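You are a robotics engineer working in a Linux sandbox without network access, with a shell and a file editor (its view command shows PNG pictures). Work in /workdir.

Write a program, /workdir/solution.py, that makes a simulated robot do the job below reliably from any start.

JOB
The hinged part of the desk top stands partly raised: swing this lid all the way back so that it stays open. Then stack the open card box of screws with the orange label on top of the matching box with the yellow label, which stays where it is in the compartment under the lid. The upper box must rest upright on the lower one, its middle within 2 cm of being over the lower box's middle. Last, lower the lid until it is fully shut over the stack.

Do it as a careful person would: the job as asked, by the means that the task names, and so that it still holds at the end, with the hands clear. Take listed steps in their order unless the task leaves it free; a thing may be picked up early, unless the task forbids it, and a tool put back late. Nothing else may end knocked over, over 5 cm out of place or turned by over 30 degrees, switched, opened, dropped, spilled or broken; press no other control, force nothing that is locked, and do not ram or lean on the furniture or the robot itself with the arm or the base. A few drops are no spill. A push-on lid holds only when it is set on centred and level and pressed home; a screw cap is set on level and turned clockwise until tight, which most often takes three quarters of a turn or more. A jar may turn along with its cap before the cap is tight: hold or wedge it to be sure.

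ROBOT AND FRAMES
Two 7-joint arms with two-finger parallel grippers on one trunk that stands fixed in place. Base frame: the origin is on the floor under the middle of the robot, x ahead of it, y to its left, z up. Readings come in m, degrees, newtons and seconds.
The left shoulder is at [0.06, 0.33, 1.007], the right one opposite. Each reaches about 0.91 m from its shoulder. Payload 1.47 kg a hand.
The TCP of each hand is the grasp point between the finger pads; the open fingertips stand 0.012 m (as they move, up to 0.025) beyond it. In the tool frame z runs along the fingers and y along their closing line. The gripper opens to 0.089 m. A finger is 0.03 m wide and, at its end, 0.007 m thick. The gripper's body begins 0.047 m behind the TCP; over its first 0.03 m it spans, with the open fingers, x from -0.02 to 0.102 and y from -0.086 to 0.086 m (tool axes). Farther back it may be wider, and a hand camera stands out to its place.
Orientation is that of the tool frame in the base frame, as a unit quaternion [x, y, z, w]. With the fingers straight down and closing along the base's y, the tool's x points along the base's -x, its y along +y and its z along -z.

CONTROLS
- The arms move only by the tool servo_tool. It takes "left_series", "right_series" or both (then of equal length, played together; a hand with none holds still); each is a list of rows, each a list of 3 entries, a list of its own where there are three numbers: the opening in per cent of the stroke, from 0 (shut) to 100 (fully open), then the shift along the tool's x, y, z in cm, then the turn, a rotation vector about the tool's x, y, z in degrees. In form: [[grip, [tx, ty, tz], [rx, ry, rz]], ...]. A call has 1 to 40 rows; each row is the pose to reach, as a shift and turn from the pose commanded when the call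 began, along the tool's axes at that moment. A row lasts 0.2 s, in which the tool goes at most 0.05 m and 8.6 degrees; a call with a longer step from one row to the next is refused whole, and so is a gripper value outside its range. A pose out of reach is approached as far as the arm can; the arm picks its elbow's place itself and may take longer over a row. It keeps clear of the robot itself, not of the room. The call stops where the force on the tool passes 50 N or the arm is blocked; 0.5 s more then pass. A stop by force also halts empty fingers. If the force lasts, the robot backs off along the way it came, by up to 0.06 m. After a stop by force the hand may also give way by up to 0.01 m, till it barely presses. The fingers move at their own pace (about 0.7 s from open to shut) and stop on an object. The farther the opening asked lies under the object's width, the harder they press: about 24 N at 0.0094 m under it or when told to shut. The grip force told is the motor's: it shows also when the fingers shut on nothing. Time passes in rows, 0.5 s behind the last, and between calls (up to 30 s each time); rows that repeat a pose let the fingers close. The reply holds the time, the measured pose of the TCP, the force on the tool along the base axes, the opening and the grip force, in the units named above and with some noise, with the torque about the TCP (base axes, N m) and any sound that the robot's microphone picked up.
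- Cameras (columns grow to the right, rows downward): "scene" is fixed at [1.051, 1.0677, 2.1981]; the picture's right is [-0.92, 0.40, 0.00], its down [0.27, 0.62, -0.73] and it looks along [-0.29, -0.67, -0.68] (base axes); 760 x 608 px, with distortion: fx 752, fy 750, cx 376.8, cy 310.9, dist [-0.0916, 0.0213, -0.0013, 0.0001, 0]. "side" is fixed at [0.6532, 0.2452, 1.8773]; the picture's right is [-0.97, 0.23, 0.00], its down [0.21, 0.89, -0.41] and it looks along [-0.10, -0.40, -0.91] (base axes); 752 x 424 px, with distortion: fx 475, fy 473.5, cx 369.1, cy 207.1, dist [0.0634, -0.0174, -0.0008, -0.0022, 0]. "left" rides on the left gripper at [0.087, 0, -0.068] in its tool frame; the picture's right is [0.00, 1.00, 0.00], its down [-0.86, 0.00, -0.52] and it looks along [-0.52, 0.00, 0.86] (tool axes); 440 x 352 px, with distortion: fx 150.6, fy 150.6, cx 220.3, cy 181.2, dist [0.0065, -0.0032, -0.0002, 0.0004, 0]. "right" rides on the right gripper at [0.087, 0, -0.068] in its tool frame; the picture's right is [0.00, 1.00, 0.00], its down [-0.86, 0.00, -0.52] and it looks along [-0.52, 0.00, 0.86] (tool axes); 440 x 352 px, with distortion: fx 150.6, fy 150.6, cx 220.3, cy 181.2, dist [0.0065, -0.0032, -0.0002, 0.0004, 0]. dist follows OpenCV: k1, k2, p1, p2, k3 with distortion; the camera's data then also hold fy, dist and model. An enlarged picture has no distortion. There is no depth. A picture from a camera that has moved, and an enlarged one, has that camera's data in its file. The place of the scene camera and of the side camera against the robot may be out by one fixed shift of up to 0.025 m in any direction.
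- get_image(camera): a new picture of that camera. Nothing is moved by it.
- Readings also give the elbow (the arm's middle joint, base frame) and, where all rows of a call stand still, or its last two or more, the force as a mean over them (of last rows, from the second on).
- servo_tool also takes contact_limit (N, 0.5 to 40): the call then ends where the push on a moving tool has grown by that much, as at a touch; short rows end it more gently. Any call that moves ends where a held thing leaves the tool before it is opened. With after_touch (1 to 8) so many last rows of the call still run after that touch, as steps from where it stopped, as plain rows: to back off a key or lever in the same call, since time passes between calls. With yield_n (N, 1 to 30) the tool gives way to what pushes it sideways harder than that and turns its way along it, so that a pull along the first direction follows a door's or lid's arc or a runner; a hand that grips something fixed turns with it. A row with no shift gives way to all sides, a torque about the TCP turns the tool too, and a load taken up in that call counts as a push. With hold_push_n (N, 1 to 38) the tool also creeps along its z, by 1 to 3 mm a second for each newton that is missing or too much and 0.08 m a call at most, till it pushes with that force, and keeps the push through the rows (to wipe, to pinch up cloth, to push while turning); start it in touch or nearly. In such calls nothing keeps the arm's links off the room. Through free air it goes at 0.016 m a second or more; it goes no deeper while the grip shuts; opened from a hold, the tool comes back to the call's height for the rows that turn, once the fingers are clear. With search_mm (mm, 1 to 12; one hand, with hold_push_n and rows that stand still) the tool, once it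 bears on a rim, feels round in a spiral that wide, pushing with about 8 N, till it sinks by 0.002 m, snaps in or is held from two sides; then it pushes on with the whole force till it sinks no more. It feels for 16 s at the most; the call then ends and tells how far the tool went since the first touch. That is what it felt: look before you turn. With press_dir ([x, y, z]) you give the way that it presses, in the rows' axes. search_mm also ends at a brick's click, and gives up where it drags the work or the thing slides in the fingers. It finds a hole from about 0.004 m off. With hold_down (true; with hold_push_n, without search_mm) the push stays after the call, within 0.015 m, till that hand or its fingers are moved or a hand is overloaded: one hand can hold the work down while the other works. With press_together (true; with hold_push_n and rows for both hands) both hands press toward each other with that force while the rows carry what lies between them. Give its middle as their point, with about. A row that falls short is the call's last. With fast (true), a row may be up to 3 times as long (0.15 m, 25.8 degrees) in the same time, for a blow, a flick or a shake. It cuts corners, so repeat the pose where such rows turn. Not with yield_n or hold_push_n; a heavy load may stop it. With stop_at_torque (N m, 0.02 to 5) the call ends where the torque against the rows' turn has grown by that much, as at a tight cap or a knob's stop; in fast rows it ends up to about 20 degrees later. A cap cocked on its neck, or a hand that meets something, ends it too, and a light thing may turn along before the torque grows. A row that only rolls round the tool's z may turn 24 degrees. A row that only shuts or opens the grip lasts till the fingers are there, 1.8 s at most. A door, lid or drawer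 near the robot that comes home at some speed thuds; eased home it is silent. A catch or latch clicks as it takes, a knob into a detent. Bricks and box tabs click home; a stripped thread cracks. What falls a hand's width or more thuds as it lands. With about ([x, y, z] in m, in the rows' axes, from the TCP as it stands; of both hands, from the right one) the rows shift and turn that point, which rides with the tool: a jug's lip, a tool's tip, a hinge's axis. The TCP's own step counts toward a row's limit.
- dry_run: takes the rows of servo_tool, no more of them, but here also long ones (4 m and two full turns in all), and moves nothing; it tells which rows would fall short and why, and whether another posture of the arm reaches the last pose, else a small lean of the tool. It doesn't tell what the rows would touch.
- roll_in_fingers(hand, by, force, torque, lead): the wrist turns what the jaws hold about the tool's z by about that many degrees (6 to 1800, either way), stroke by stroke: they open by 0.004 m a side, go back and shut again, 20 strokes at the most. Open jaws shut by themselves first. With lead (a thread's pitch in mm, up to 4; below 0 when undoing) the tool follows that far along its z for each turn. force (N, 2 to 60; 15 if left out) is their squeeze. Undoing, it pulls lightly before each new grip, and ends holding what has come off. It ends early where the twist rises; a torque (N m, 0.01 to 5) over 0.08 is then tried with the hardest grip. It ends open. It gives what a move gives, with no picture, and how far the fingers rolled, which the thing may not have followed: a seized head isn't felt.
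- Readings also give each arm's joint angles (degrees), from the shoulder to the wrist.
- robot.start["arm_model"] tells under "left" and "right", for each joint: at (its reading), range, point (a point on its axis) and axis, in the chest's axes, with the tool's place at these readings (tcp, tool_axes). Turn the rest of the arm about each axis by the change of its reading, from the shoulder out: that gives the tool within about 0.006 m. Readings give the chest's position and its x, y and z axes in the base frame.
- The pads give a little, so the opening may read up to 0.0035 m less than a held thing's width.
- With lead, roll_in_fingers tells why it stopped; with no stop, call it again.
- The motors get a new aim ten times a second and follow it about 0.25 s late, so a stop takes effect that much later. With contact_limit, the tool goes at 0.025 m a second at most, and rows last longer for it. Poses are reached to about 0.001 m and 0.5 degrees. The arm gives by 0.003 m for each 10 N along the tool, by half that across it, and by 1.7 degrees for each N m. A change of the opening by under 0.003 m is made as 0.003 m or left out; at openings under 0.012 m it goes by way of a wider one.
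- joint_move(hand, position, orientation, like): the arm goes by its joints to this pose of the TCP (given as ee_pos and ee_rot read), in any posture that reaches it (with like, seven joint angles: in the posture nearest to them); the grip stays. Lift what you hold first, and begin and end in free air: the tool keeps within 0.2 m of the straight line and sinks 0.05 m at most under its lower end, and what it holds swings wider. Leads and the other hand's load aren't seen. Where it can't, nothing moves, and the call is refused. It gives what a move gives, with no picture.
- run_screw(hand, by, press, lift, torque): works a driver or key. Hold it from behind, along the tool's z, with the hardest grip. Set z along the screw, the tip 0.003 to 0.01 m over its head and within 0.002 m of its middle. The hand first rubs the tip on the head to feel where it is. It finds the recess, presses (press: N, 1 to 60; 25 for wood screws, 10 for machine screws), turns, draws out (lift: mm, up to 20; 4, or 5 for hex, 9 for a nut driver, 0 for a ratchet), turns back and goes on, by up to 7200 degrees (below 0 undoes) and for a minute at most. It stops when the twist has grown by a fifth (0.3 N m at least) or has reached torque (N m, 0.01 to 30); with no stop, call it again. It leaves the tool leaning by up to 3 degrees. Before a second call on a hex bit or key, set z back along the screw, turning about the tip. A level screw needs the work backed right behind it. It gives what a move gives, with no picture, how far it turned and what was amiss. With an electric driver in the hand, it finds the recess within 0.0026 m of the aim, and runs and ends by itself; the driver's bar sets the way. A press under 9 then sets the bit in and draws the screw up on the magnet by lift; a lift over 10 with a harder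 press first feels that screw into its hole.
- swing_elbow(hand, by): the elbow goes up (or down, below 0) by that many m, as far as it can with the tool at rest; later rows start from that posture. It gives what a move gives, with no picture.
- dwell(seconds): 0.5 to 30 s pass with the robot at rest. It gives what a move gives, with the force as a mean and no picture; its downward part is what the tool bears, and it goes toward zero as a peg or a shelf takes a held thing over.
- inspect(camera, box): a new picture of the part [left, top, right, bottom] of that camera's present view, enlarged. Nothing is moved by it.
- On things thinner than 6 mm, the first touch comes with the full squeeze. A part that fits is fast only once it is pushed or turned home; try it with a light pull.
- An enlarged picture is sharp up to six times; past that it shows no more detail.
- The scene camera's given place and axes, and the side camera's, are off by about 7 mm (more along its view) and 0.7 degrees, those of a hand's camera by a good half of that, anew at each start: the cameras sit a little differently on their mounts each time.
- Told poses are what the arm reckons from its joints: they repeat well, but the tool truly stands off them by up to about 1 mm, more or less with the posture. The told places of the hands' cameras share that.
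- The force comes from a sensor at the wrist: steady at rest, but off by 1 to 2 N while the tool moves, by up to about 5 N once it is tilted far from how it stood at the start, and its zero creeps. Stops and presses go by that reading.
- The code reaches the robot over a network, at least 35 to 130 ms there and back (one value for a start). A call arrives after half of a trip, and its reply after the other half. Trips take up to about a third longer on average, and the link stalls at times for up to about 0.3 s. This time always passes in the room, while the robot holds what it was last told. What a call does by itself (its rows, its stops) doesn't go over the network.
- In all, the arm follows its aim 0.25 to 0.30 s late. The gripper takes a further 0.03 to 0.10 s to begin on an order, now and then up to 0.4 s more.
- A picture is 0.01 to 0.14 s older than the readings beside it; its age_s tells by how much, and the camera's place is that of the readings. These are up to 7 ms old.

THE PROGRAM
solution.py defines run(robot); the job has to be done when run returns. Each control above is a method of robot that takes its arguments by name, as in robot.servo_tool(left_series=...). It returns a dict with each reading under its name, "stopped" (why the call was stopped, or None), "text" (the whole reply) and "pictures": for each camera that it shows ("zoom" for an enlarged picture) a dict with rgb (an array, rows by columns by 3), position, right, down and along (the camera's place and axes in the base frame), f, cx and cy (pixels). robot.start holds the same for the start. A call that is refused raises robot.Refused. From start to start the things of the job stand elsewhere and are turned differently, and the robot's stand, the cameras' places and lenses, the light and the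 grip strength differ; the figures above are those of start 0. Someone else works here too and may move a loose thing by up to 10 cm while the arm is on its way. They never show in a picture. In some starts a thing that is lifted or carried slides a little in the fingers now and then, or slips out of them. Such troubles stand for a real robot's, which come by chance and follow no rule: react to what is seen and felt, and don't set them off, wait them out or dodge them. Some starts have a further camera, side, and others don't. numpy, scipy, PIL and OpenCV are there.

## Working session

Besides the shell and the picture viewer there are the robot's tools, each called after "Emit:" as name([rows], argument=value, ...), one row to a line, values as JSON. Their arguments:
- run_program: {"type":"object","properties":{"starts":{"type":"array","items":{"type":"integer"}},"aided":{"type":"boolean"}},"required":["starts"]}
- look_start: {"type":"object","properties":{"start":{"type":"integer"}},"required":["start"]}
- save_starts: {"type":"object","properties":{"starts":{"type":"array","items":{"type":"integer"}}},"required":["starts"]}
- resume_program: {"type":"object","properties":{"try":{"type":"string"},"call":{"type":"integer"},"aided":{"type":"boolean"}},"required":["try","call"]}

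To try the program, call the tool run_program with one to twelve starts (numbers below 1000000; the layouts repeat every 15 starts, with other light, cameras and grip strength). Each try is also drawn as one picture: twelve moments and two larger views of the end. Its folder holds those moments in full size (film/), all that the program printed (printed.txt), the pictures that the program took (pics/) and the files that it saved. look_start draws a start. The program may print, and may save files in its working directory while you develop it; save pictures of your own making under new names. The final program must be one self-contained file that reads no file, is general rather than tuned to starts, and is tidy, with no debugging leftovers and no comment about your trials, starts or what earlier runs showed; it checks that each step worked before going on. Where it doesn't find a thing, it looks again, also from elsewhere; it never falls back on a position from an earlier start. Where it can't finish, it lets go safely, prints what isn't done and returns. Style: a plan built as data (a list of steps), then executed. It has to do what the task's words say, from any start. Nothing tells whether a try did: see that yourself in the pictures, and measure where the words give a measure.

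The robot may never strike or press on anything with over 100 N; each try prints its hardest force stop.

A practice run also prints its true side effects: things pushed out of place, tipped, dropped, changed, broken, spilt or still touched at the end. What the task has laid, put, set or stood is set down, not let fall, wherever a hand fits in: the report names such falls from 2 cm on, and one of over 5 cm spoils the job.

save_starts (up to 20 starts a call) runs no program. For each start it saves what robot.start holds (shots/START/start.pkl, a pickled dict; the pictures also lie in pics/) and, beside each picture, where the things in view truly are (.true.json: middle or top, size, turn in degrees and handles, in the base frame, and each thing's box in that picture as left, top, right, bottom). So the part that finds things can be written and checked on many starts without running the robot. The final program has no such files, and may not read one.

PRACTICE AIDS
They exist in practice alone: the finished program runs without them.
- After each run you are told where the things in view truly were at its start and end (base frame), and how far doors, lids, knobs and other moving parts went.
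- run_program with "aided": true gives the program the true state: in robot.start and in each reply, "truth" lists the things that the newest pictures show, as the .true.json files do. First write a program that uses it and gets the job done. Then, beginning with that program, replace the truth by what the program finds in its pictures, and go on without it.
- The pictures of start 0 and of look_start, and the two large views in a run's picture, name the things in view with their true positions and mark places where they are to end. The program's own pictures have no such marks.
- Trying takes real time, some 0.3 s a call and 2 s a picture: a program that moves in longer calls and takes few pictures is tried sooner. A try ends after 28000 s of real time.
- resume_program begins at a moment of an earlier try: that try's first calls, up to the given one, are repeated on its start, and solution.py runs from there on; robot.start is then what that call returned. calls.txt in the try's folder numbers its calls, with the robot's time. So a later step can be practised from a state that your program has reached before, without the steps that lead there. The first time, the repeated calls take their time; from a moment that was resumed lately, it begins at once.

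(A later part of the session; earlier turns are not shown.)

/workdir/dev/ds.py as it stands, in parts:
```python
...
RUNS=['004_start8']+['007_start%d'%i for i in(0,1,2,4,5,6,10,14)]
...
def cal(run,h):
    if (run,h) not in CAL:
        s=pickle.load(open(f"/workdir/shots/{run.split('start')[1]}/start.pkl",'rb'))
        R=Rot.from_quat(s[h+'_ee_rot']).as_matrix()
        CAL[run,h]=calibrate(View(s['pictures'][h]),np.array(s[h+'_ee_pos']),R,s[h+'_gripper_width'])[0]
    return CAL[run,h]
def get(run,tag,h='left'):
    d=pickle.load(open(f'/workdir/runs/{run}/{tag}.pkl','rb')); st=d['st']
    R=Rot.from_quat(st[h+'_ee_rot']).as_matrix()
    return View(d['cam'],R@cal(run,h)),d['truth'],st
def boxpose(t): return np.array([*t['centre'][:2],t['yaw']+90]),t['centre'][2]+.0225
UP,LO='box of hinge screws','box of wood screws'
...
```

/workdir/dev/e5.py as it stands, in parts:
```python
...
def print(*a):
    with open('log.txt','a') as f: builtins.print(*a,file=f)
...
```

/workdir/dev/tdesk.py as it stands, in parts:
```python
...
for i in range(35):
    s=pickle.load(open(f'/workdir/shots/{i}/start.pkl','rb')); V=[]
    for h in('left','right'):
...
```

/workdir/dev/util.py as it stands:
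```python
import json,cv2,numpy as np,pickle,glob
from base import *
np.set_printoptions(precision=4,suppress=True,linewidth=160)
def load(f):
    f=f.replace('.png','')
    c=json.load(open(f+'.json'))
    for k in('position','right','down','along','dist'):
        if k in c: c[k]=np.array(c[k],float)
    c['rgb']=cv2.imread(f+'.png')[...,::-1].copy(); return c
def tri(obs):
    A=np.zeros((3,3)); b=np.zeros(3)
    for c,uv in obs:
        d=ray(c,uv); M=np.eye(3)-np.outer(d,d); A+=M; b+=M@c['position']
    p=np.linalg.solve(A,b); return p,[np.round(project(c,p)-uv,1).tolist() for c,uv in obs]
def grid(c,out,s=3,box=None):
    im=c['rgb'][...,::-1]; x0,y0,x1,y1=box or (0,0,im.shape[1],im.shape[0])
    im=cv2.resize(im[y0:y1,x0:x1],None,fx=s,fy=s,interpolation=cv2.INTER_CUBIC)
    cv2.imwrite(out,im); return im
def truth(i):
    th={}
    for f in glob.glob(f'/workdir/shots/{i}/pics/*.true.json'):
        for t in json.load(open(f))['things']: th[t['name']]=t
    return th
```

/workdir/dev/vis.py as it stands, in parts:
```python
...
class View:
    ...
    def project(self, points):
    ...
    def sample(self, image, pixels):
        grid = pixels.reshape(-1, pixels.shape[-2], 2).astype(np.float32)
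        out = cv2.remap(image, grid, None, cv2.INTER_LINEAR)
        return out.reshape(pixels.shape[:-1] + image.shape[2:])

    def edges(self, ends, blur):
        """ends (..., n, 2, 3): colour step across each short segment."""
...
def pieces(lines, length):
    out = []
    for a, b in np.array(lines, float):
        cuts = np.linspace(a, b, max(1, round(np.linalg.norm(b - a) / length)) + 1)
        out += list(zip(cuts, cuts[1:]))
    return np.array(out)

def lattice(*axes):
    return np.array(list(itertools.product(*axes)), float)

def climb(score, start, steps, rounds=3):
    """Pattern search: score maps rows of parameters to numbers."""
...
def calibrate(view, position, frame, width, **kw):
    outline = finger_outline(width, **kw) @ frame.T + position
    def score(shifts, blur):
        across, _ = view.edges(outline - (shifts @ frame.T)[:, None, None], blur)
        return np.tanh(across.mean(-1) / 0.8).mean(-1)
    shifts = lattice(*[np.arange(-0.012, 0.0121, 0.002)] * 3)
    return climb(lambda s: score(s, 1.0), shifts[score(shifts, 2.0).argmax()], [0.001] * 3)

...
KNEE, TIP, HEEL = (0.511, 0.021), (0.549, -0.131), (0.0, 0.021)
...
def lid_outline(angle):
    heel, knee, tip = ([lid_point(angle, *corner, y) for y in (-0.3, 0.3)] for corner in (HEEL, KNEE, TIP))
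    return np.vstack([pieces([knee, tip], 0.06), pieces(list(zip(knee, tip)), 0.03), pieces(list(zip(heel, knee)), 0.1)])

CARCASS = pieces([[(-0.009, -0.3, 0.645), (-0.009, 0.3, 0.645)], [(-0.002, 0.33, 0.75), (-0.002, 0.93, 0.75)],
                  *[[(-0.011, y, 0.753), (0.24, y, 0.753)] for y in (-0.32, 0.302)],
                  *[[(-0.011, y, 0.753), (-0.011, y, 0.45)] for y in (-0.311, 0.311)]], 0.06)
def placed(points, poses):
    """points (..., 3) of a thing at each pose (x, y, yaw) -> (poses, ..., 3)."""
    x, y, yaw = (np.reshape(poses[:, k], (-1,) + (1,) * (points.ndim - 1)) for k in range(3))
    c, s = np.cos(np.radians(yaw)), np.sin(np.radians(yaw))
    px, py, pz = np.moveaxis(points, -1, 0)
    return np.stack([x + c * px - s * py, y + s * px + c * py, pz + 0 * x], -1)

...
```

View /tmp/a.png

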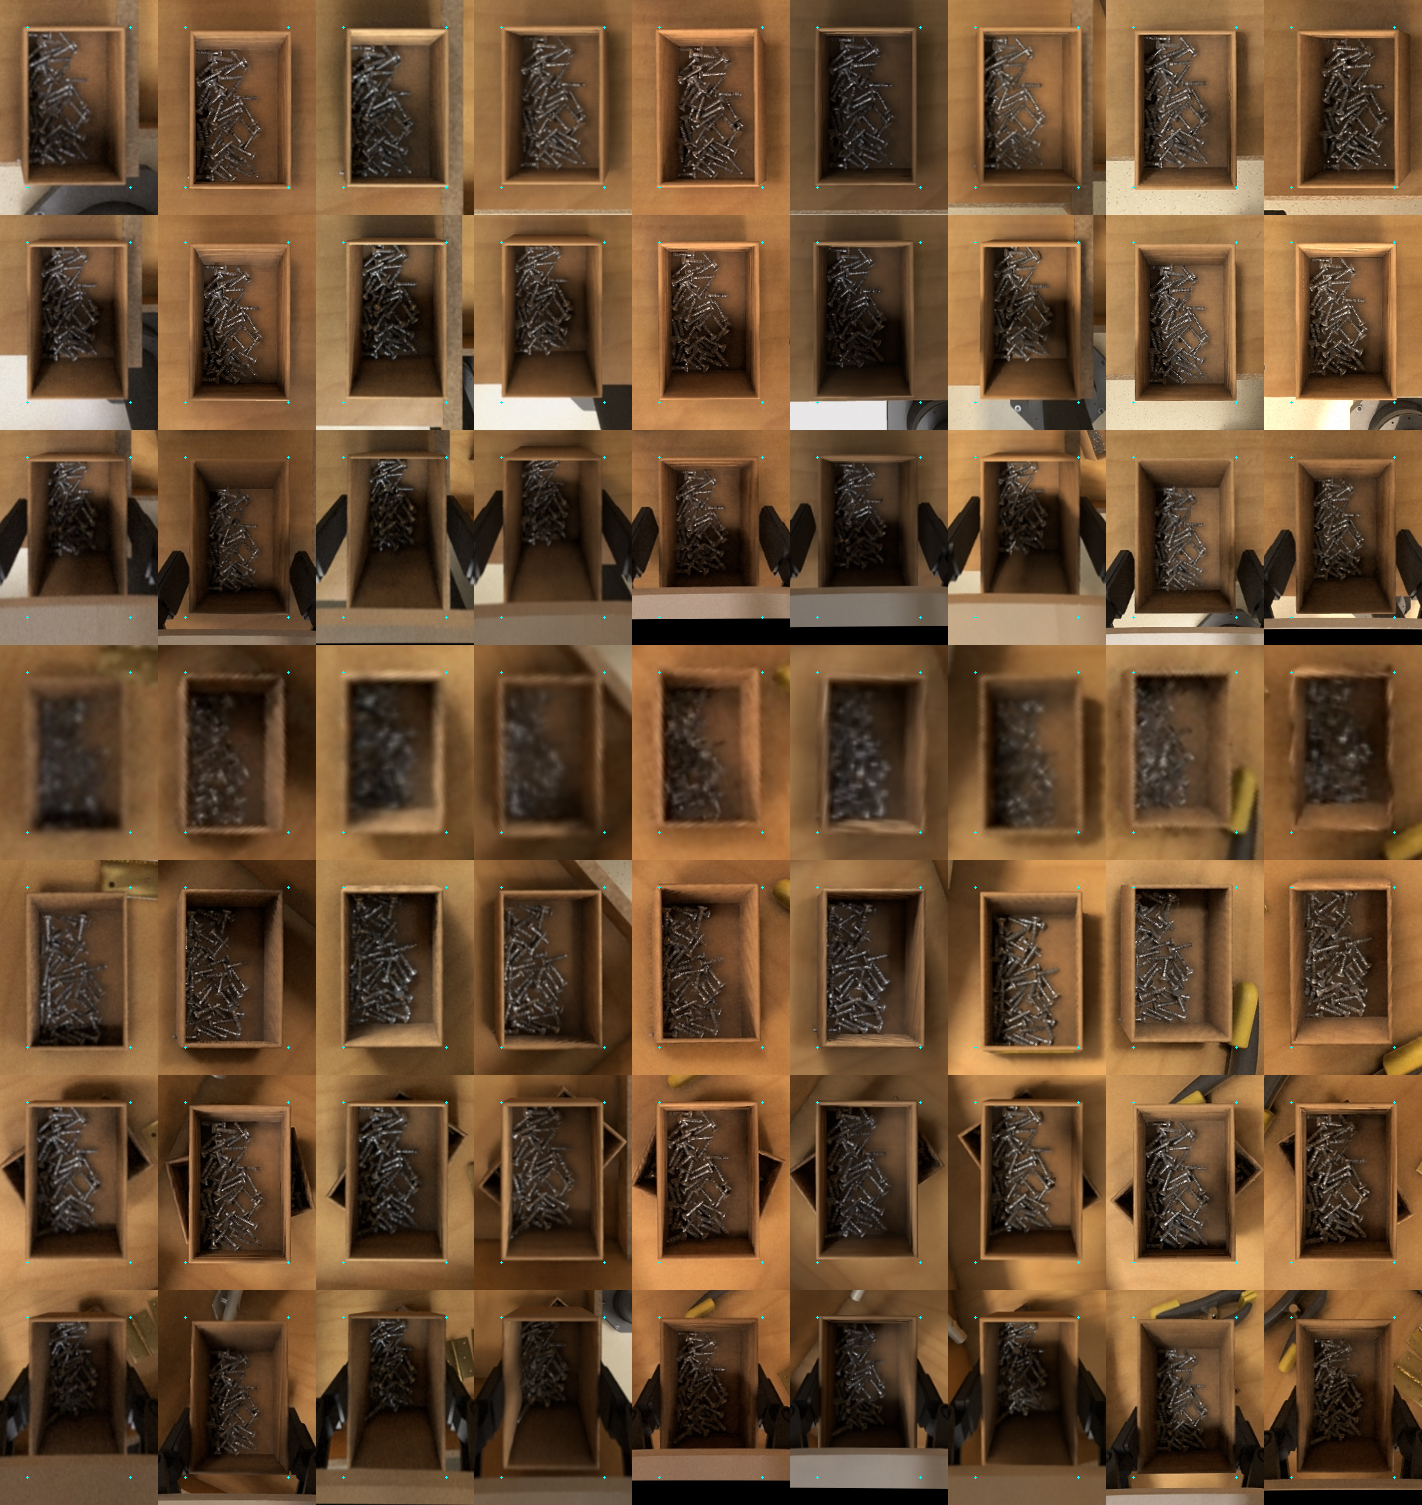

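```bash
cd /workdir/dev; cat >> vis.py <<'E'

RIM = np.array([0.0548, 0.0348])

def rim_probes(gap):
    """(side, point along it, inside/on/outside, xyz) round the rim of a box."""
    t = np.linspace(-0.85, 0.85, 10)[:, None]
    sides = []
    for axis, sign in itertools.product((0, 1), (1, -1)):
        side = np.zeros((10, 3, 3))
        side[..., axis] = sign * (RIM[axis] + np.array([-gap, 0, gap]))
        side[..., 1 - axis] = t * RIM[1 - axis]
        sides.append(side)
    return np.array(sides)

def scale_at(view, point):
    return view.focal[0] / ((np.asarray(point) - view.origin) @ view.axes[2])

def ridge(view, probes, blur):
    light = cv2.GaussianBlur(view.tone[..., :2].mean(-1), (0, 0), blur)
    pixels = view.project(probes)
    inner, on, outer = np.moveaxis(view.sample(light, pixels.reshape(len(probes), -1, 2)).reshape(probes.shape[:-1]), -1, 0)
    seen = ((pixels > 0) & (pixels < view.size - 1)).all((-1, -2))
    return (np.tanh((on - (inner + outer) / 2 + np.minimum(on - np.maximum(inner, outer), 0) / 2) / 0.15) * seen).mean(-1)

def warmth(view, points):
    tone = view.sample(view.tone, view.project(points))
    return tone[..., 0] - tone[..., 2]

def plane(xs, ys, z):
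    return np.stack(np.meshgrid(xs, ys, [z], indexing="ij"), -1)[:, :, 0]

def fit_box(view, around, height, span=0.036, yaws=range(0, 180, 4)):
    scale = scale_at(view, [*around, height])
    def score(poses, gap):
        return ridge(view, placed(rim_probes(max(gap, 1.3 / scale)) + [0, 0, height], poses), max(0.5, gap * scale / 3))
    offsets = np.arange(-span, span + 1e-6, 0.003)
    poses = lattice(around[0] + offsets, around[1] + offsets, yaws)
    rough = np.concatenate([score(part, 0.005).mean(-1) for part in np.array_split(poses, 10)])
    fits = [climb(lambda rows: score(rows, 0.0022).mean(-1), pose, (0.0015, 0.0015, 2)) for pose in poses[np.argsort(-rough)[:12]]]
    pose = max(fits, key=lambda fit: fit[1])[0]
    sides = score(pose[None], 0.0022)[0]
    card = np.median(warmth(view, placed(rim_probes(0)[:, :, 0] + [0, 0, height], pose[None])))
    inside = warmth(view, placed(plane(*[np.linspace(-r, r, 30) for r in RIM - 0.003], height), pose[None]))
    return pose, sides, card, (inside < card * 0.5).mean()

def screw_heaps(view, grid):
    warm = warmth(view, grid)
    grey = np.clip(2.2 - 3 * warm / np.percentile(warm, 70), 0, 1)
    heap = cv2.GaussianBlur(grey, (0, 0), 6) - cv2.GaussianBlur(grey, (0, 0), 20)
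    peaks = (heap == cv2.dilate(heap, np.ones((21, 21)))) & (heap > 0.05)
    return grid[peaks][np.argsort(-heap[peaks])], np.sort(heap[peaks])[::-1]
E
cat > tbox.py <<'E'
from ds import *
for tag,name in(('bench2_zoom',UP),('hover0_zoom',UP),('hover0_full',UP),('down0_full',UP),('comp_full',LO),('comp2_zoom',LO),('stack_zoom',UP)):
    E=[];t=time.time()
    for r in RUNS:
        v,T,st=get(r,tag); P,z=boxpose(T[name])
        p,sides,card,g=fit_box(v,P[:2]+[.013,-.017],z)
        e=p-P; e[2]=(e[2]+90)%180-90; e[:2]*=1000; E.append(e)
        print(tag,r,np.round(e,1),np.round(sides,2),round(card,2),round(g,2))
    print('==',np.mean(E,0),np.std(E,0),(time.time()-t)/9)
for tag,name,xs,ys in(('bench_full',UP,(0,.35),(.31,.8)),('comp_full',LO,(0,.4),(-.3,.3))):
    for r in RUNS:
        v,T,st=get(r,tag); P,z=boxpose(T[name]); lid=T['hinged desk lid']
        G=plane(np.arange(*xs,.002)+lid['pivot'][0]-.5,np.arange(*ys,.002)+lid['centre'][1],z)
        c,val=screw_heaps(v,G); d=np.linalg.norm(c[:,:2]-P[:2],axis=1)
        print(tag,r,'rank',d.argmin(),'of',len(d),round(d.min(),3),val[:6],val[d.argmin()])
E
python tbox.py
```

```text
bench2_zoom 004_start8 [1.  3.3 0.5] [0.89 0.93 0.87 0.77] 0.56 0.25
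bench2_zoom 007_start0 [-2.  -2.4  0. ] [0.85 0.66 0.91 0.95] 0.65 0.15
bench2_zoom 007_start1 [-0.9 -1.6  0. ] [0.9  0.97 0.89 0.97] 0.54 0.26
bench2_zoom 007_start2 [1.  0.3 0. ] [0.9  0.76 0.86 0.94] 0.64 0.23
bench2_zoom 007_start4 [-0.9  2.5  0.5] [0.77 0.84 0.95 0.85] 0.73 0.16
bench2_zoom 007_start5 [0.6 2.5 0. ] [0.86 0.88 0.98 0.88] 0.55 0.26
bench2_zoom 007_start6 [ 0.2 -2.4  0. ] [0.86 0.93 0.93 0.99] 0.68 0.19
bench2_zoom 007_start10 [-3.1  0.3 -0.5] [0.51 0.95 0.84 0.75] 0.56 0.19
bench2_zoom 007_start14 [-1.6 -3.5  0. ] [0.74 0.69 0.85 0.9 ] 0.73 0.23
== [-0.625 -0.125  0.056] [1.369 2.339 0.283] 0.6186190976036919
hover0_zoom 004_start8 [-0.1  2.1 -1. ] [0.5  0.98 0.85 0.41] 0.56 0.19
hover0_zoom 007_start0 [-0.5 -1.6  0. ] [0.55 0.43 0.26 0.86] 0.68 0.15
hover0_zoom 007_start1 [ 1.4 -0.9  0. ] [0.99 0.89 0.52 0.69] 0.54 0.16
hover0_zoom 007_start2 [ 1.   1.4 -0.5] [0.97 0.43 0.15 0.66] 0.66 0.17
hover0_zoom 007_start4 [0.3 1.4 0.5] [0.88 0.61 0.51 0.77] 0.76 0.08
hover0_zoom 007_start5 [-0.9  4.4  0. ] [0.78 0.71 0.36 0.86] 0.57 0.16
hover0_zoom 007_start6 [ 0.6 -1.6  0. ] [ 0.91 -0.11  0.3   0.8 ] 0.7 0.17
hover0_zoom 007_start10 [-1.2  0.6 -0.5] [0.79 0.92 0.38 0.91] 0.61 0.15
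hover0_zoom 007_start14 [-0.5 -2.   0. ] [0.89 0.39 0.58 0.51] 0.65 0.1
== [-0.     0.417 -0.167] [0.829 2.009 0.408] 0.6104159620073106
hover0_full 004_start8 [-0.1  2.9 -1. ] [0.36 0.98 0.75 0.35] 0.52 0.19
hover0_full 007_start0 [-2.4 -1.2 -0.5] [ 0.65 -0.25  0.26  0.83] 0.64 0.15
hover0_full 007_start1 [ 1.4 -1.2 -0.5] [0.73 0.98 0.67 0.31] 0.52 0.17
hover0_full 007_start2 [ 1.   2.1 -0.5] [0.98 0.56 0.37 0.54] 0.64 0.19
hover0_full 007_start4 [0.6 2.5 0.5] [0.89 0.7  0.57 0.82] 0.75 0.09
hover0_full 007_start5 [-0.1  2.5  0. ] [0.6  0.94 0.53 0.26] 0.54 0.15
hover0_full 007_start6 [ 0.6 -1.2 -0.5] [ 0.94 -0.44  0.42  0.73] 0.66 0.15
hover0_full 007_start10 [-0.9  0.6 -0.5] [0.81 0.92 0.5  0.86] 0.57 0.15
hover0_full 007_start14 [ 0.2 -1.6  0.5] [0.54 0.78 0.4  0.55] 0.7 0.11
== [ 0.042  0.583 -0.278] [1.062 1.824 0.478] 0.671149730682373
down0_full 004_start8 [-0.1  1.4 -2. ] [ 0.9  -0.02  0.71  0.14] 0.44 0.09
down0_full 007_start0 [-0.1 -3.1  0.5] [ 0.42  0.88  0.66 -0.21] 0.72 0.15
down0_full 007_start1 [ 1.8 -0.1  1. ] [ 0.88  0.37 -0.03  0.62] 0.49 0.07
down0_full 007_start2 [-0.1  1.8  1. ] [-0.08  0.96  0.42  0.18] 0.52 0.05
down0_full 007_start4 [0.3 3.6 1. ] [0.77 0.01 0.14 0.25] 0.68 0.2
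down0_full 007_start5 [ 1.   1.8 -1.5] [ 0.92 -0.01  0.56 -0.07] 0.53 0.26
down0_full 007_start6 [ 19.4 -22.6  88. ] [ 0.91 -0.1  -0.16  0.66] 0.68 0.14
down0_full 007_start10 [ 0.2  1.4 -0.5] [ 0.56  0.92 -0.28  0.62] 0.61 0.16
down0_full 007_start14 [-1.3  0.6 -1.5] [ 0.74  0.72 -0.15  0.44] 0.72 0.13
== [ 2.333 -1.708  9.556] [ 6.075  7.593 27.757] 0.7041478951772054
comp_full 004_start8 [0.6 4.  0. ] [0.37 0.35 0.39 0.38] 0.6 0.33
comp_full 007_start0 [-2.4 -3.1  0. ] [0.85 0.84 0.86 0.85] 0.58 0.05
comp_full 007_start1 [-2.  -1.6 -0.5] [0.79 0.51 0.64 0.63] 0.55 0.27
comp_full 007_start2 [2.9 0.3 0. ] [0.64 0.69 0.9  0.86] 0.61 0.15
comp_full 007_start4 [0.6 4.  1. ] [0.29 0.74 0.87 0.69] 0.74 0.1
comp_full 007_start5 [ 1.4  2.9 -0.5] [0.8  0.44 0.91 0.63] 0.56 0.32
comp_full 007_start6 [ 0.3 -2.7  1. ] [0.45 0.77 0.86 0.73] 0.65 0.12
comp_full 007_start10 [-4.6  2.1  0. ] [0.38 0.61 0.84 0.38] 0.63 0.19
comp_full 007_start14 [-2.  -0.5 -0.5] [0.73 0.37 0.33 0.58] 0.71 0.17
== [-0.583  0.583  0.056] [2.185 2.625 0.55 ] 0.6640682220458984
comp2_zoom 004_start8 [0.6 3.3 0.5] [0.89 0.5  0.86 0.67] 0.59 0.27
comp2_zoom 007_start0 [-2.8 -2.7  0. ] [0.85 0.88 0.91 0.85] 0.64 0.14
comp2_zoom 007_start1 [-2.4 -1.6  0. ] [0.9  0.95 0.89 0.93] 0.56 0.27
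comp2_zoom 007_start2 [ 1.7 -0.1  0.5] [0.92 0.96 0.99 0.99] 0.61 0.19
comp2_zoom 007_start4 [0.2 3.6 0.5] [0.72 0.88 0.95 0.91] 0.76 0.13
comp2_zoom 007_start5 [0.6 2.9 0. ] [0.94 0.84 0.97 0.91] 0.57 0.26
comp2_zoom 007_start6 [-1.6 -3.5  0.5] [0.51 0.83 0.94 0.97] 0.7 0.2
comp2_zoom 007_start10 [-3.9  2.1  0. ] [0.8  0.81 0.84 0.68] 0.64 0.18
comp2_zoom 007_start14 [-2.8 -0.9  0.5] [0.88 0.79 0.82 0.96] 0.73 0.18
== [-1.125  0.333  0.278] [1.854 2.554 0.248] 0.6293232440948486
stack_zoom 004_start8 [0.6 1.4 1. ] [0.76 0.98 0.47 0.83] 0.61 0.25
stack_zoom 007_start0 [-0.9 -2.4 -0.5] [0.82 0.75 0.96 0.76] 0.65 0.14
stack_zoom 007_start1 [-0.1 -0.9 -1. ] [1.   0.96 0.72 0.68] 0.57 0.22
stack_zoom 007_start2 [-0.1 -0.9  0. ] [0.93 0.93 0.89 0.78] 0.64 0.17
stack_zoom 007_start4 [1.  1.8 1. ] [0.79 0.96 0.76 0.79] 0.75 0.12
stack_zoom 007_start5 [-0.5  2.5  0. ] [0.99 0.86 0.87 0.89] 0.56 0.21
stack_zoom 007_start6 [-0.1 -3.1 -1. ] [0.67 0.99 0.59 0.94] 0.7 0.2
stack_zoom 007_start10 [-1.2  1.   0.5] [0.57 0.7  0.52 0.8 ] 0.62 0.21
stack_zoom 007_start14 [-2.  -1.6  0. ] [0.83 0.66 0.63 0.83] 0.75 0.13
== [-0.375 -0.25   0.   ] [0.866 1.862 0.707] 0.6288757059309218
bench_full 004_start8 rank 8 of 16 0.018 [0.602 0.464 0.463 0.451 0.445 0.439] 0.43650594
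bench_full 007_start0 rank 4 of 18 0.018 [0.611 0.499 0.467 0.445 0.443 0.43 ] 0.4425192
bench_full 007_start1 rank 1 of 15 0.028 [0.595 0.529 0.48  0.469 0.466 0.452] 0.52883923
bench_full 007_start2 rank 1 of 17 0.011 [0.603 0.522 0.522 0.488 0.467 0.464] 0.5221861
bench_full 007_start4 rank 1 of 15 0.006 [0.573 0.475 0.467 0.454 0.438 0.422] 0.4749763
bench_full 007_start5 rank 1 of 17 0.007 [0.613 0.558 0.465 0.457 0.449 0.446] 0.5583023
bench_full 007_start6 rank 5 of 14 0.013 [0.589 0.495 0.472 0.442 0.417 0.406] 0.40595508
bench_full 007_start10 rank 5 of 16 0.014 [0.605 0.497 0.472 0.471 0.457 0.45 ] 0.45042226
bench_full 007_start14 rank 4 of 16 0.017 [0.603 0.492 0.469 0.459 0.444 0.442] 0.44372785
comp_full 004_start8 rank 0 of 19 0.022 [0.645 0.605 0.499 0.432 0.429 0.425] 0.64512646
comp_full 007_start0 rank 2 of 10 0.026 [0.556 0.498 0.495 0.433 0.432 0.425] 0.4954344
comp_full 007_start1 rank 0 of 15 0.014 [0.625 0.6   0.497 0.431 0.431 0.422] 0.6253772
comp_full 007_start2 rank 0 of 17 0.023 [0.614 0.572 0.499 0.433 0.429 0.426] 0.61361694
comp_full 007_start4 rank 0 of 14 0.027 [0.532 0.498 0.455 0.436 0.432 0.388] 0.53231394
comp_full 007_start5 rank 0 of 16 0.021 [0.637 0.563 0.498 0.431 0.43  0.429] 0.6369907
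comp_full 007_start6 rank 0 of 10 0.026 [0.549 0.513 0.5   0.432 0.427 0.425] 0.54860455
comp_full 007_start10 rank 0 of 9 0.02 [0.604 0.5   0.459 0.433 0.432 0.43 ] 0.60409653
comp_full 007_start14 rank 0 of 10 0.012 [0.569 0.498 0.47  0.433 0.427 0.374] 0.56907076
```

```bash
cd /workdir/dev; cat > tbox2.py <<'E'
from ds import *
for tag,name,xs,ys in(('bench_full',UP,(0,.35),(.31,.8)),('comp_full',LO,(0,.4),(-.3,.3)),('bench_full',LO,(0,.4),(-.3,.3))):
    for r in RUNS:
        v,T,st=get(r,tag); P,z=boxpose(T[name]); lid=T['hinged desk lid']
        G=plane(np.arange(*xs,.002)+lid['pivot'][0]-.5,np.arange(*ys,.002)+lid['centre'][1],z)
        c,val=screw_heaps(v,G); out=[]
        for k in c:
            p,sides,card,g=fit_box(v,k[:2],z,yaws=range(0,180,6))
            out.append((round(sides.mean(),2),round(sides.min(),2),round(float(card),2),round(g,2),'T' if np.linalg.norm(p[:2]-P[:2])<.008 else 'f%.0f'%(1000*np.linalg.norm(p[:2]-P[:2]))))
        out.sort(reverse=True)
        print(tag,r,' | '.join(' '.join(map(str,o)) for o in out[:5]),flush=True)
E
time python tbox2.py
```

```text
bench_full 004_start8 0.6 0.41 0.5 0.16 T | 0.27 -0.06 0.53 0.03 f93 | 0.23 0.02 0.08 0.3 f449 | 0.21 -0.01 0.56 0.03 f214 | 0.2 -0.11 0.46 0.09 f24
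bench_full 007_start0 0.55 0.02 0.64 0.16 T | 0.54 0.02 0.54 0.05 f31 | 0.32 0.04 0.06 0.3 f270 | 0.32 -0.22 0.19 0.07 f365 | 0.31 -0.04 0.6 0.02 f253
bench_full 007_start1 0.67 0.47 0.48 0.26 T | 0.3 0.0 0.08 0.22 f402 | 0.26 -0.31 0.12 0.34 f387 | 0.26 -0.33 0.12 0.34 f387 | 0.25 -0.03 0.59 0.03 f213
bench_full 007_start2 0.62 0.45 0.61 0.25 T | 0.61 0.44 0.61 0.25 T | 0.3 -0.02 0.2 0.08 f329 | 0.27 -0.01 0.21 0.06 f296 | 0.27 -0.04 0.68 0.02 f87
bench_full 007_start4 0.75 0.54 0.68 0.13 T | 0.35 0.04 0.28 0.05 f263 | 0.35 0.03 0.28 0.05 f263 | 0.35 0.03 0.28 0.05 f263 | 0.3 -0.1 0.77 0.0 f101
bench_full 007_start5 0.75 0.65 0.51 0.3 T | 0.36 0.02 0.09 0.12 f354 | 0.34 0.0 0.1 0.12 f361 | 0.3 -0.12 0.09 0.11 f329 | 0.27 -0.08 0.57 0.02 f101
bench_full 007_start6 0.74 0.64 0.64 0.1 T | 0.3 -0.0 0.23 0.11 f425 | 0.29 -0.04 0.27 0.05 f400 | 0.23 -0.17 0.7 0.17 f299 | 0.22 -0.01 0.73 0.01 f213
bench_full 007_start10 0.74 0.68 0.51 0.14 T | 0.32 0.01 0.14 0.13 f428 | 0.32 0.0 0.14 0.13 f428 | 0.29 -0.07 0.58 0.0 f89 | 0.28 -0.01 0.25 0.0 f209
bench_full 007_start14 0.72 0.49 0.66 0.2 T | 0.71 0.48 0.66 0.19 T | 0.35 -0.07 0.23 0.07 f299 | 0.34 -0.07 0.23 0.07 f300 | 0.29 -0.07 0.25 0.06 f274
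comp_full 004_start8 0.38 0.33 0.6 0.33 T | 0.26 0.02 0.57 0.79 f291 | 0.25 -0.12 0.22 0.01 f222 | 0.21 0.01 0.54 0.81 f284 | 0.15 -0.01 0.39 0.2 f264
comp_full 007_start0 0.85 0.81 0.56 0.04 T | 0.4 -0.01 0.57 0.28 f409 | 0.38 -0.08 0.51 0.18 f399 | 0.37 -0.04 0.29 0.0 f371 | 0.34 -0.05 0.3 0.0 f361
comp_full 007_start1 0.65 0.6 0.55 0.27 T | 0.29 -0.05 0.2 0.0 f227 | 0.24 0.01 0.5 0.57 f296 | 0.22 -0.03 0.28 0.0 f258 | 0.22 -0.13 0.51 0.51 f298
comp_full 007_start2 0.77 0.63 0.61 0.15 T | 0.3 -0.04 0.27 0.0 f336 | 0.26 -0.02 0.59 0.38 f405 | 0.24 -0.03 0.26 0.0 f89 | 0.24 -0.1 0.66 0.78 f427
comp_full 007_start4 0.65 0.23 0.74 0.11 T | 0.38 -0.1 0.64 0.0 f327 | 0.38 -0.1 0.61 0.01 f304 | 0.36 -0.0 0.36 0.0 f259 | 0.25 -0.09 0.37 0.0 f276
comp_full 007_start5 0.69 0.44 0.56 0.32 T | 0.39 -0.01 0.19 0.0 f327 | 0.37 -0.01 0.5 0.78 f394 | 0.36 -0.0 0.49 0.74 f383 | 0.35 -0.06 0.2 0.0 f333
comp_full 007_start6 0.71 0.46 0.65 0.12 T | 0.36 -0.03 0.32 0.0 f338 | 0.35 -0.02 0.3 0.0 f316 | 0.35 -0.07 0.61 0.41 f368 | 0.32 -0.05 0.62 0.14 f386
comp_full 007_start10 0.54 0.4 0.62 0.18 T | 0.41 -0.1 0.23 0.0 f265 | 0.4 -0.04 0.23 0.0 f249 | 0.38 -0.17 0.5 0.59 f294 | 0.37 -0.11 0.47 0.13 f328
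comp_full 007_start14 0.51 0.31 0.72 0.17 T | 0.36 -0.04 0.57 0.01 f258 | 0.35 0.02 0.37 0.0 f241 | 0.35 -0.08 0.37 0.0 f229 | 0.34 -0.03 0.55 0.0 f283
bench_full 004_start8 0.25 -0.13 0.67 0.28 f10 | 0.24 -0.0 0.61 0.74 f277 | 0.22 -0.01 0.63 0.0 f222 | 0.2 -0.02 0.51 0.48 f178 | 0.19 0.03 0.68 0.59 f277
bench_full 007_start0 0.45 -0.0 0.64 0.12 T | 0.36 -0.06 0.63 0.54 f401 | 0.34 -0.06 0.29 0.0 f335 | 0.34 -0.06 0.29 0.0 f326 | 0.23 -0.11 0.62 0.0 f69
bench_full 007_start1 0.5 0.23 0.57 0.36 T | 0.24 -0.08 0.25 0.0 f214 | 0.21 0.02 0.6 0.59 f276 | 0.21 -0.08 0.65 0.01 f209 | 0.2 0.03 0.46 0.02 f196
bench_full 007_start2 0.49 0.33 0.62 0.14 T | 0.28 -0.02 0.3 0.0 f335 | 0.28 -0.03 0.65 0.61 f392 | 0.25 -0.04 0.5 0.0 f71 | 0.24 -0.06 0.29 0.0 f347
bench_full 007_start4 0.58 0.14 0.74 0.03 T | 0.38 -0.07 0.67 0.01 f298 | 0.37 -0.12 0.39 0.0 f234 | 0.32 -0.15 0.4 0.0 f241 | 0.24 -0.06 0.86 0.19 f121
bench_full 007_start5 0.61 0.41 0.54 0.35 T | 0.37 -0.01 0.55 0.8 f379 | 0.36 -0.01 0.21 0.0 f314 | 0.35 -0.05 0.22 0.0 f329 | 0.34 -0.08 0.58 0.81 f384
bench_full 007_start6 0.37 -0.02 0.33 0.0 f303 | 0.36 0.01 0.34 0.0 f326 | 0.35 -0.03 0.7 0.44 f379 | 0.31 -0.03 0.64 0.0 f133 | 0.24 -0.02 0.63 0.0 f109
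bench_full 007_start10 0.51 0.02 0.63 0.26 T | 0.4 -0.04 0.59 0.8 f321 | 0.4 -0.07 0.25 0.0 f253 | 0.4 -0.13 0.62 0.79 f305 | 0.38 -0.09 0.24 0.0 f252
bench_full 007_start14 0.44 0.09 0.7 0.13 T | 0.34 -0.02 0.38 0.0 f202 | 0.34 -0.04 0.39 0.0 f192 | 0.28 -0.08 0.64 0.0 f203 | 0.27 0.02 0.87 0.14 f123
real	3m31.114s
user	3m3.817s
sys	0m24.904s
```

```bash
cd /workdir/dev; python - <<'E'
import sys; sys.path.insert(0,'.')
from ds import *
ims=[]
for r in('007_start4','007_start14','007_start6'):
  row=[]
  for tag,h in(('lid_stage_full','right'),('lid_open_full','right'),('shut_full','right'),('shut_left_full','left')):
    v,T,st=get(r,tag,h); lid=T['hinged desk lid']; P=np.array([[lid['pivot'][0]-.5,lid['centre'][1],0]])
    al=float(str(lid['now']).split()[0]) if not isinstance(lid['now'],(int,float)) else lid['now']
    im=v.rgb[...,::-1].copy()
    for a,b in v.project(placed(np.vstack([CARCASS,lid_outline(al)]),P)[0]): cv2.circle(im,tuple(np.round((a+b)/2).astype(int)),1,(255,255,0),-1)
    row.append(im)
  ims.append(np.hstack(row))
cv2.imwrite('/tmp/a.png',np.vstack(ims)); print(lid)
E
```

```text
{'name': 'hinged desk lid', 'centre': [0.75, -0.23, 0.729], 'handles': [[0.504, -0.23, 0.6]], 'moves': 'turns', 'axis': [0.0, 1.0, 0.0], 'pivot': [1.053, -0.05, 0.731], 'now': -0.0, 'shut_open': [0.0, 80.0]}
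```

View /tmp/a.png

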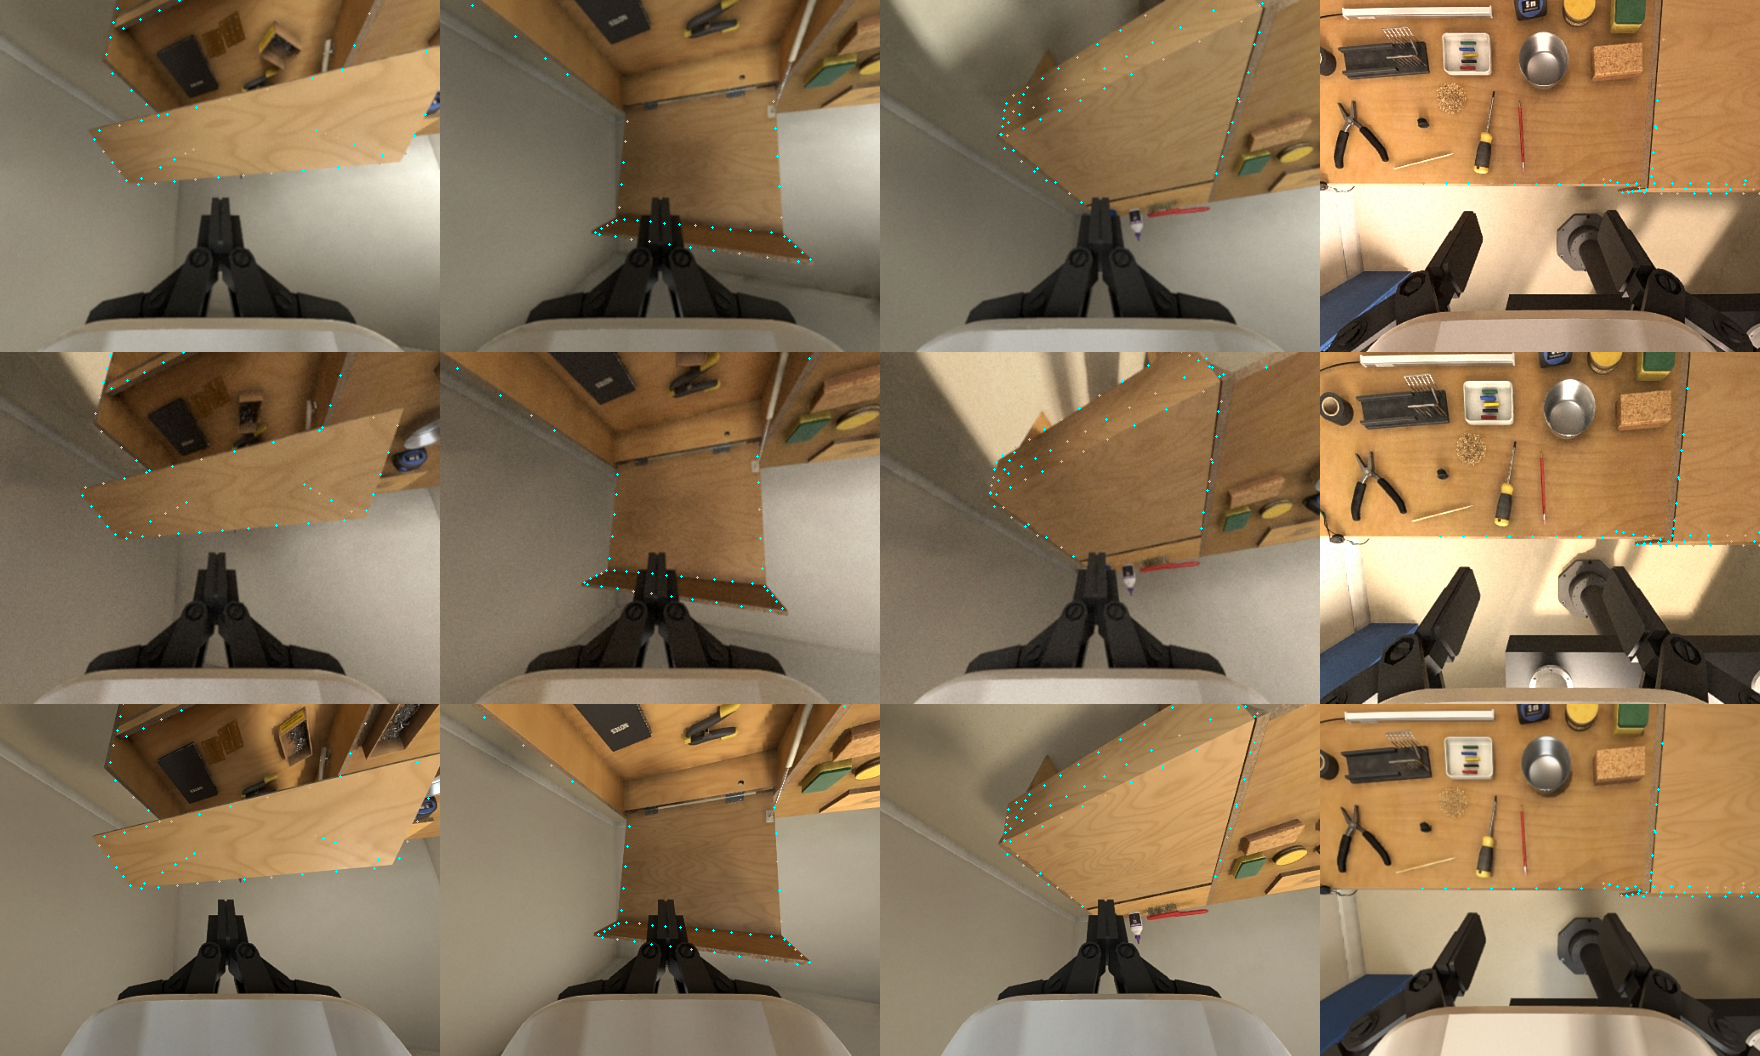

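```bash
cd /workdir/dev; cat > fitm.py <<'E'
from ds import *
from util import truth
D=[]
for i in range(35):
    s=pickle.load(open(f'/workdir/shots/{i}/start.pkl','rb'))
    lid=truth(i)['hinged desk lid']; P=np.array([[lid['pivot'][0]-.5,lid['centre'][1],0]])
    for h in('left','right'):
        R=Rot.from_quat(s[h+'_ee_rot']).as_matrix()
        sh,_=calibrate(View(s['pictures'][h]),np.array(s[h+'_ee_pos']),R,s[h+'_gripper_width'])
        D.append((View(s['pictures'][h],R@sh),P,38,'start'))
for r in RUNS:
    for tag,h in(('lid_stage','right'),('lid_pre','right'),('lid_open','right'),('shut','right'),('shut_left','left'),('park','right'),('bench','left'),('comp','left'),('half','right'),('above','right')):
        try: v,T,st=get(r,tag+'_full',h)
        except Exception: continue
        lid=T['hinged desk lid']; D.append((v,np.array([[lid['pivot'][0]-.5,lid['centre'][1],0]]),lid['now'],tag))
def scan(name,fn,a,b,tags=None):
    M=np.zeros((len(a),len(b)))
    for v,P,al,tag in D:
        if tags and tag not in tags: continue
        S=np.array([[pieces(fn(x,y,al),.06) for y in b] for x in a])
        ac,lo=v.edges(placed(S,P)[0],1.0)
        M+=np.tanh((np.linalg.norm(ac,axis=-1)-np.linalg.norm(lo,axis=-1))/.4).mean(-1)
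    i,j=np.unravel_index(M.argmax(),M.shape); print(name,tags,round(a[i],4),round(b[j],4),round(M.max(),1),'\n  ',M[:,j].round(0),'\n  ',M[i].round(0))
r=np.arange(-.012,.0121,.002)
L=lid_point
scan('knee',lambda u,w,al:[[L(al,u,w,-.29),L(al,u,w,.29)]],.511+r,.021+r,('start','lid_stage','shut','shut_left','half'))
scan('tip',lambda u,w,al:[[L(al,u,w,-.29),L(al,u,w,.29)]],.549+r,-.131+r)
scan('tip',lambda u,w,al:[[L(al,u,w,-.29),L(al,u,w,.29)]],.549+r,-.131+r,('lid_open','park','lid_pre','lid_stage','above'))
scan('hw',lambda a,b,al:[[L(al,*KNEE,y),L(al,*TIP,y)] for y in(-a,b)],.3+r,.3+r)
scan('hw2',lambda a,b,al:[[L(al,0,.005,y),L(al,.5,.005,y)] for y in(-a,b)],.3+r,.3+r,('lid_open',))
scan('front',lambda x,z,al:[[(x,-.3,z),(x,.3,z)]],-.009+r,.645+2*r)
scan('bench',lambda x,z,al:[[(x,.33,z),(x,.93,z)]],-.002+r,.75+2*r)
scan('wallR',lambda y,z,al:[[(-.011,y,z),(.24,y,z)]],-.32+r,.753+2*r)
scan('wallL',lambda y,z,al:[[(-.011,y,z),(.24,y,z)]],.302+r,.753+2*r)
scan('postL',lambda x,y,al:[[(x,y,.753),(x,y,.45)]],-.011+r,.311+2*r)
scan('postR',lambda x,y,al:[[(x,y,.753),(x,y,.45)]],-.011+r,-.311+2*r)
E
time python fitm.py
```

```text
knee ('start', 'lid_stage', 'shut', 'shut_left', 'half') 0.515 0.017 39.0 
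   [31. 32. 33. 33. 34. 35. 37. 38. 39. 39. 37. 35. 34.] 
   [10. 19. 29. 36. 39. 35. 29. 22. 16. 11.  9.  7.  6.]
tip None 0.551 -0.137 75.2 
   [62. 67. 68. 67. 68. 70. 74. 75. 72. 66. 62. 59. 56.] 
   [52. 64. 72. 75. 74. 64. 49. 35. 24. 18. 15. 13. 13.]
tip ('lid_open', 'park', 'lid_pre', 'lid_stage', 'above') 0.539 -0.137 15.2 
   [13. 15. 14. 11.  9.  9. 13. 14. 11.  7.  5.  5.  4.] 
   [ 9. 11. 13. 15. 14. 11. 10.  9.  9.  8.  8.  8.  7.]
hw None 0.302 0.3 46.1 
   [32. 34. 36. 39. 41. 44. 45. 46. 46. 44. 42. 40. 38.] 
   [26. 29. 34. 40. 44. 46. 46. 44. 40. 36. 34. 32. 30.]
hw2 ('lid_open',) 0.302 0.298 5.2 
   [3. 3. 4. 4. 5. 5. 5. 5. 5. 5. 5. 4. 4.] 
   [3. 3. 4. 4. 5. 5. 5. 5. 4. 3. 3. 3. 3.]
front None -0.005 0.621 82.7 
   [45. 44. 47. 53. 60. 70. 78. 81. 83. 83. 81. 79. 74.] 
   [83. 81. 80. 79. 77. 73. 68. 60. 51. 42. 34. 27. 22.]
bench None -0.002 0.746 59.8 
   [41. 44. 49. 54. 57. 59. 60. 57. 50. 42. 33. 26. 20.] 
   [46. 50. 53. 56. 59. 60. 58. 54. 49. 42. 35. 28. 23.]
wallR None -0.32 0.749 49.1 
   [13. 18. 25. 33. 40. 46. 49. 49. 46. 42. 39. 36. 35.] 
   [27. 30. 33. 38. 46. 49. 39. 27. 17. 10.  5.  3.  3.]
wallL None 0.3 0.745 64.8 
   [20. 28. 38. 47. 57. 65. 64. 58. 50. 42. 31. 22. 18.] 
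   [35. 41. 49. 57. 65. 60. 53. 44. 34. 27. 23. 21. 19.]
postL None -0.019 0.307 58.5 
   [55. 57. 59. 58. 57. 56. 53. 48. 41. 36. 31. 28. 26.] 
   [16. 27. 39. 49. 56. 59. 56. 51. 44. 34. 24. 16. 10.]
postR None -0.017 -0.319 61.2 
   [49. 54. 58. 61. 61. 58. 52. 47. 41. 36. 32. 27. 23.] 
   [34. 42. 50. 58. 61. 59. 54. 52. 50. 44. 39. 33. 28.]
real	0m13.070s
user	0m11.387s
sys	0m1.500s
```

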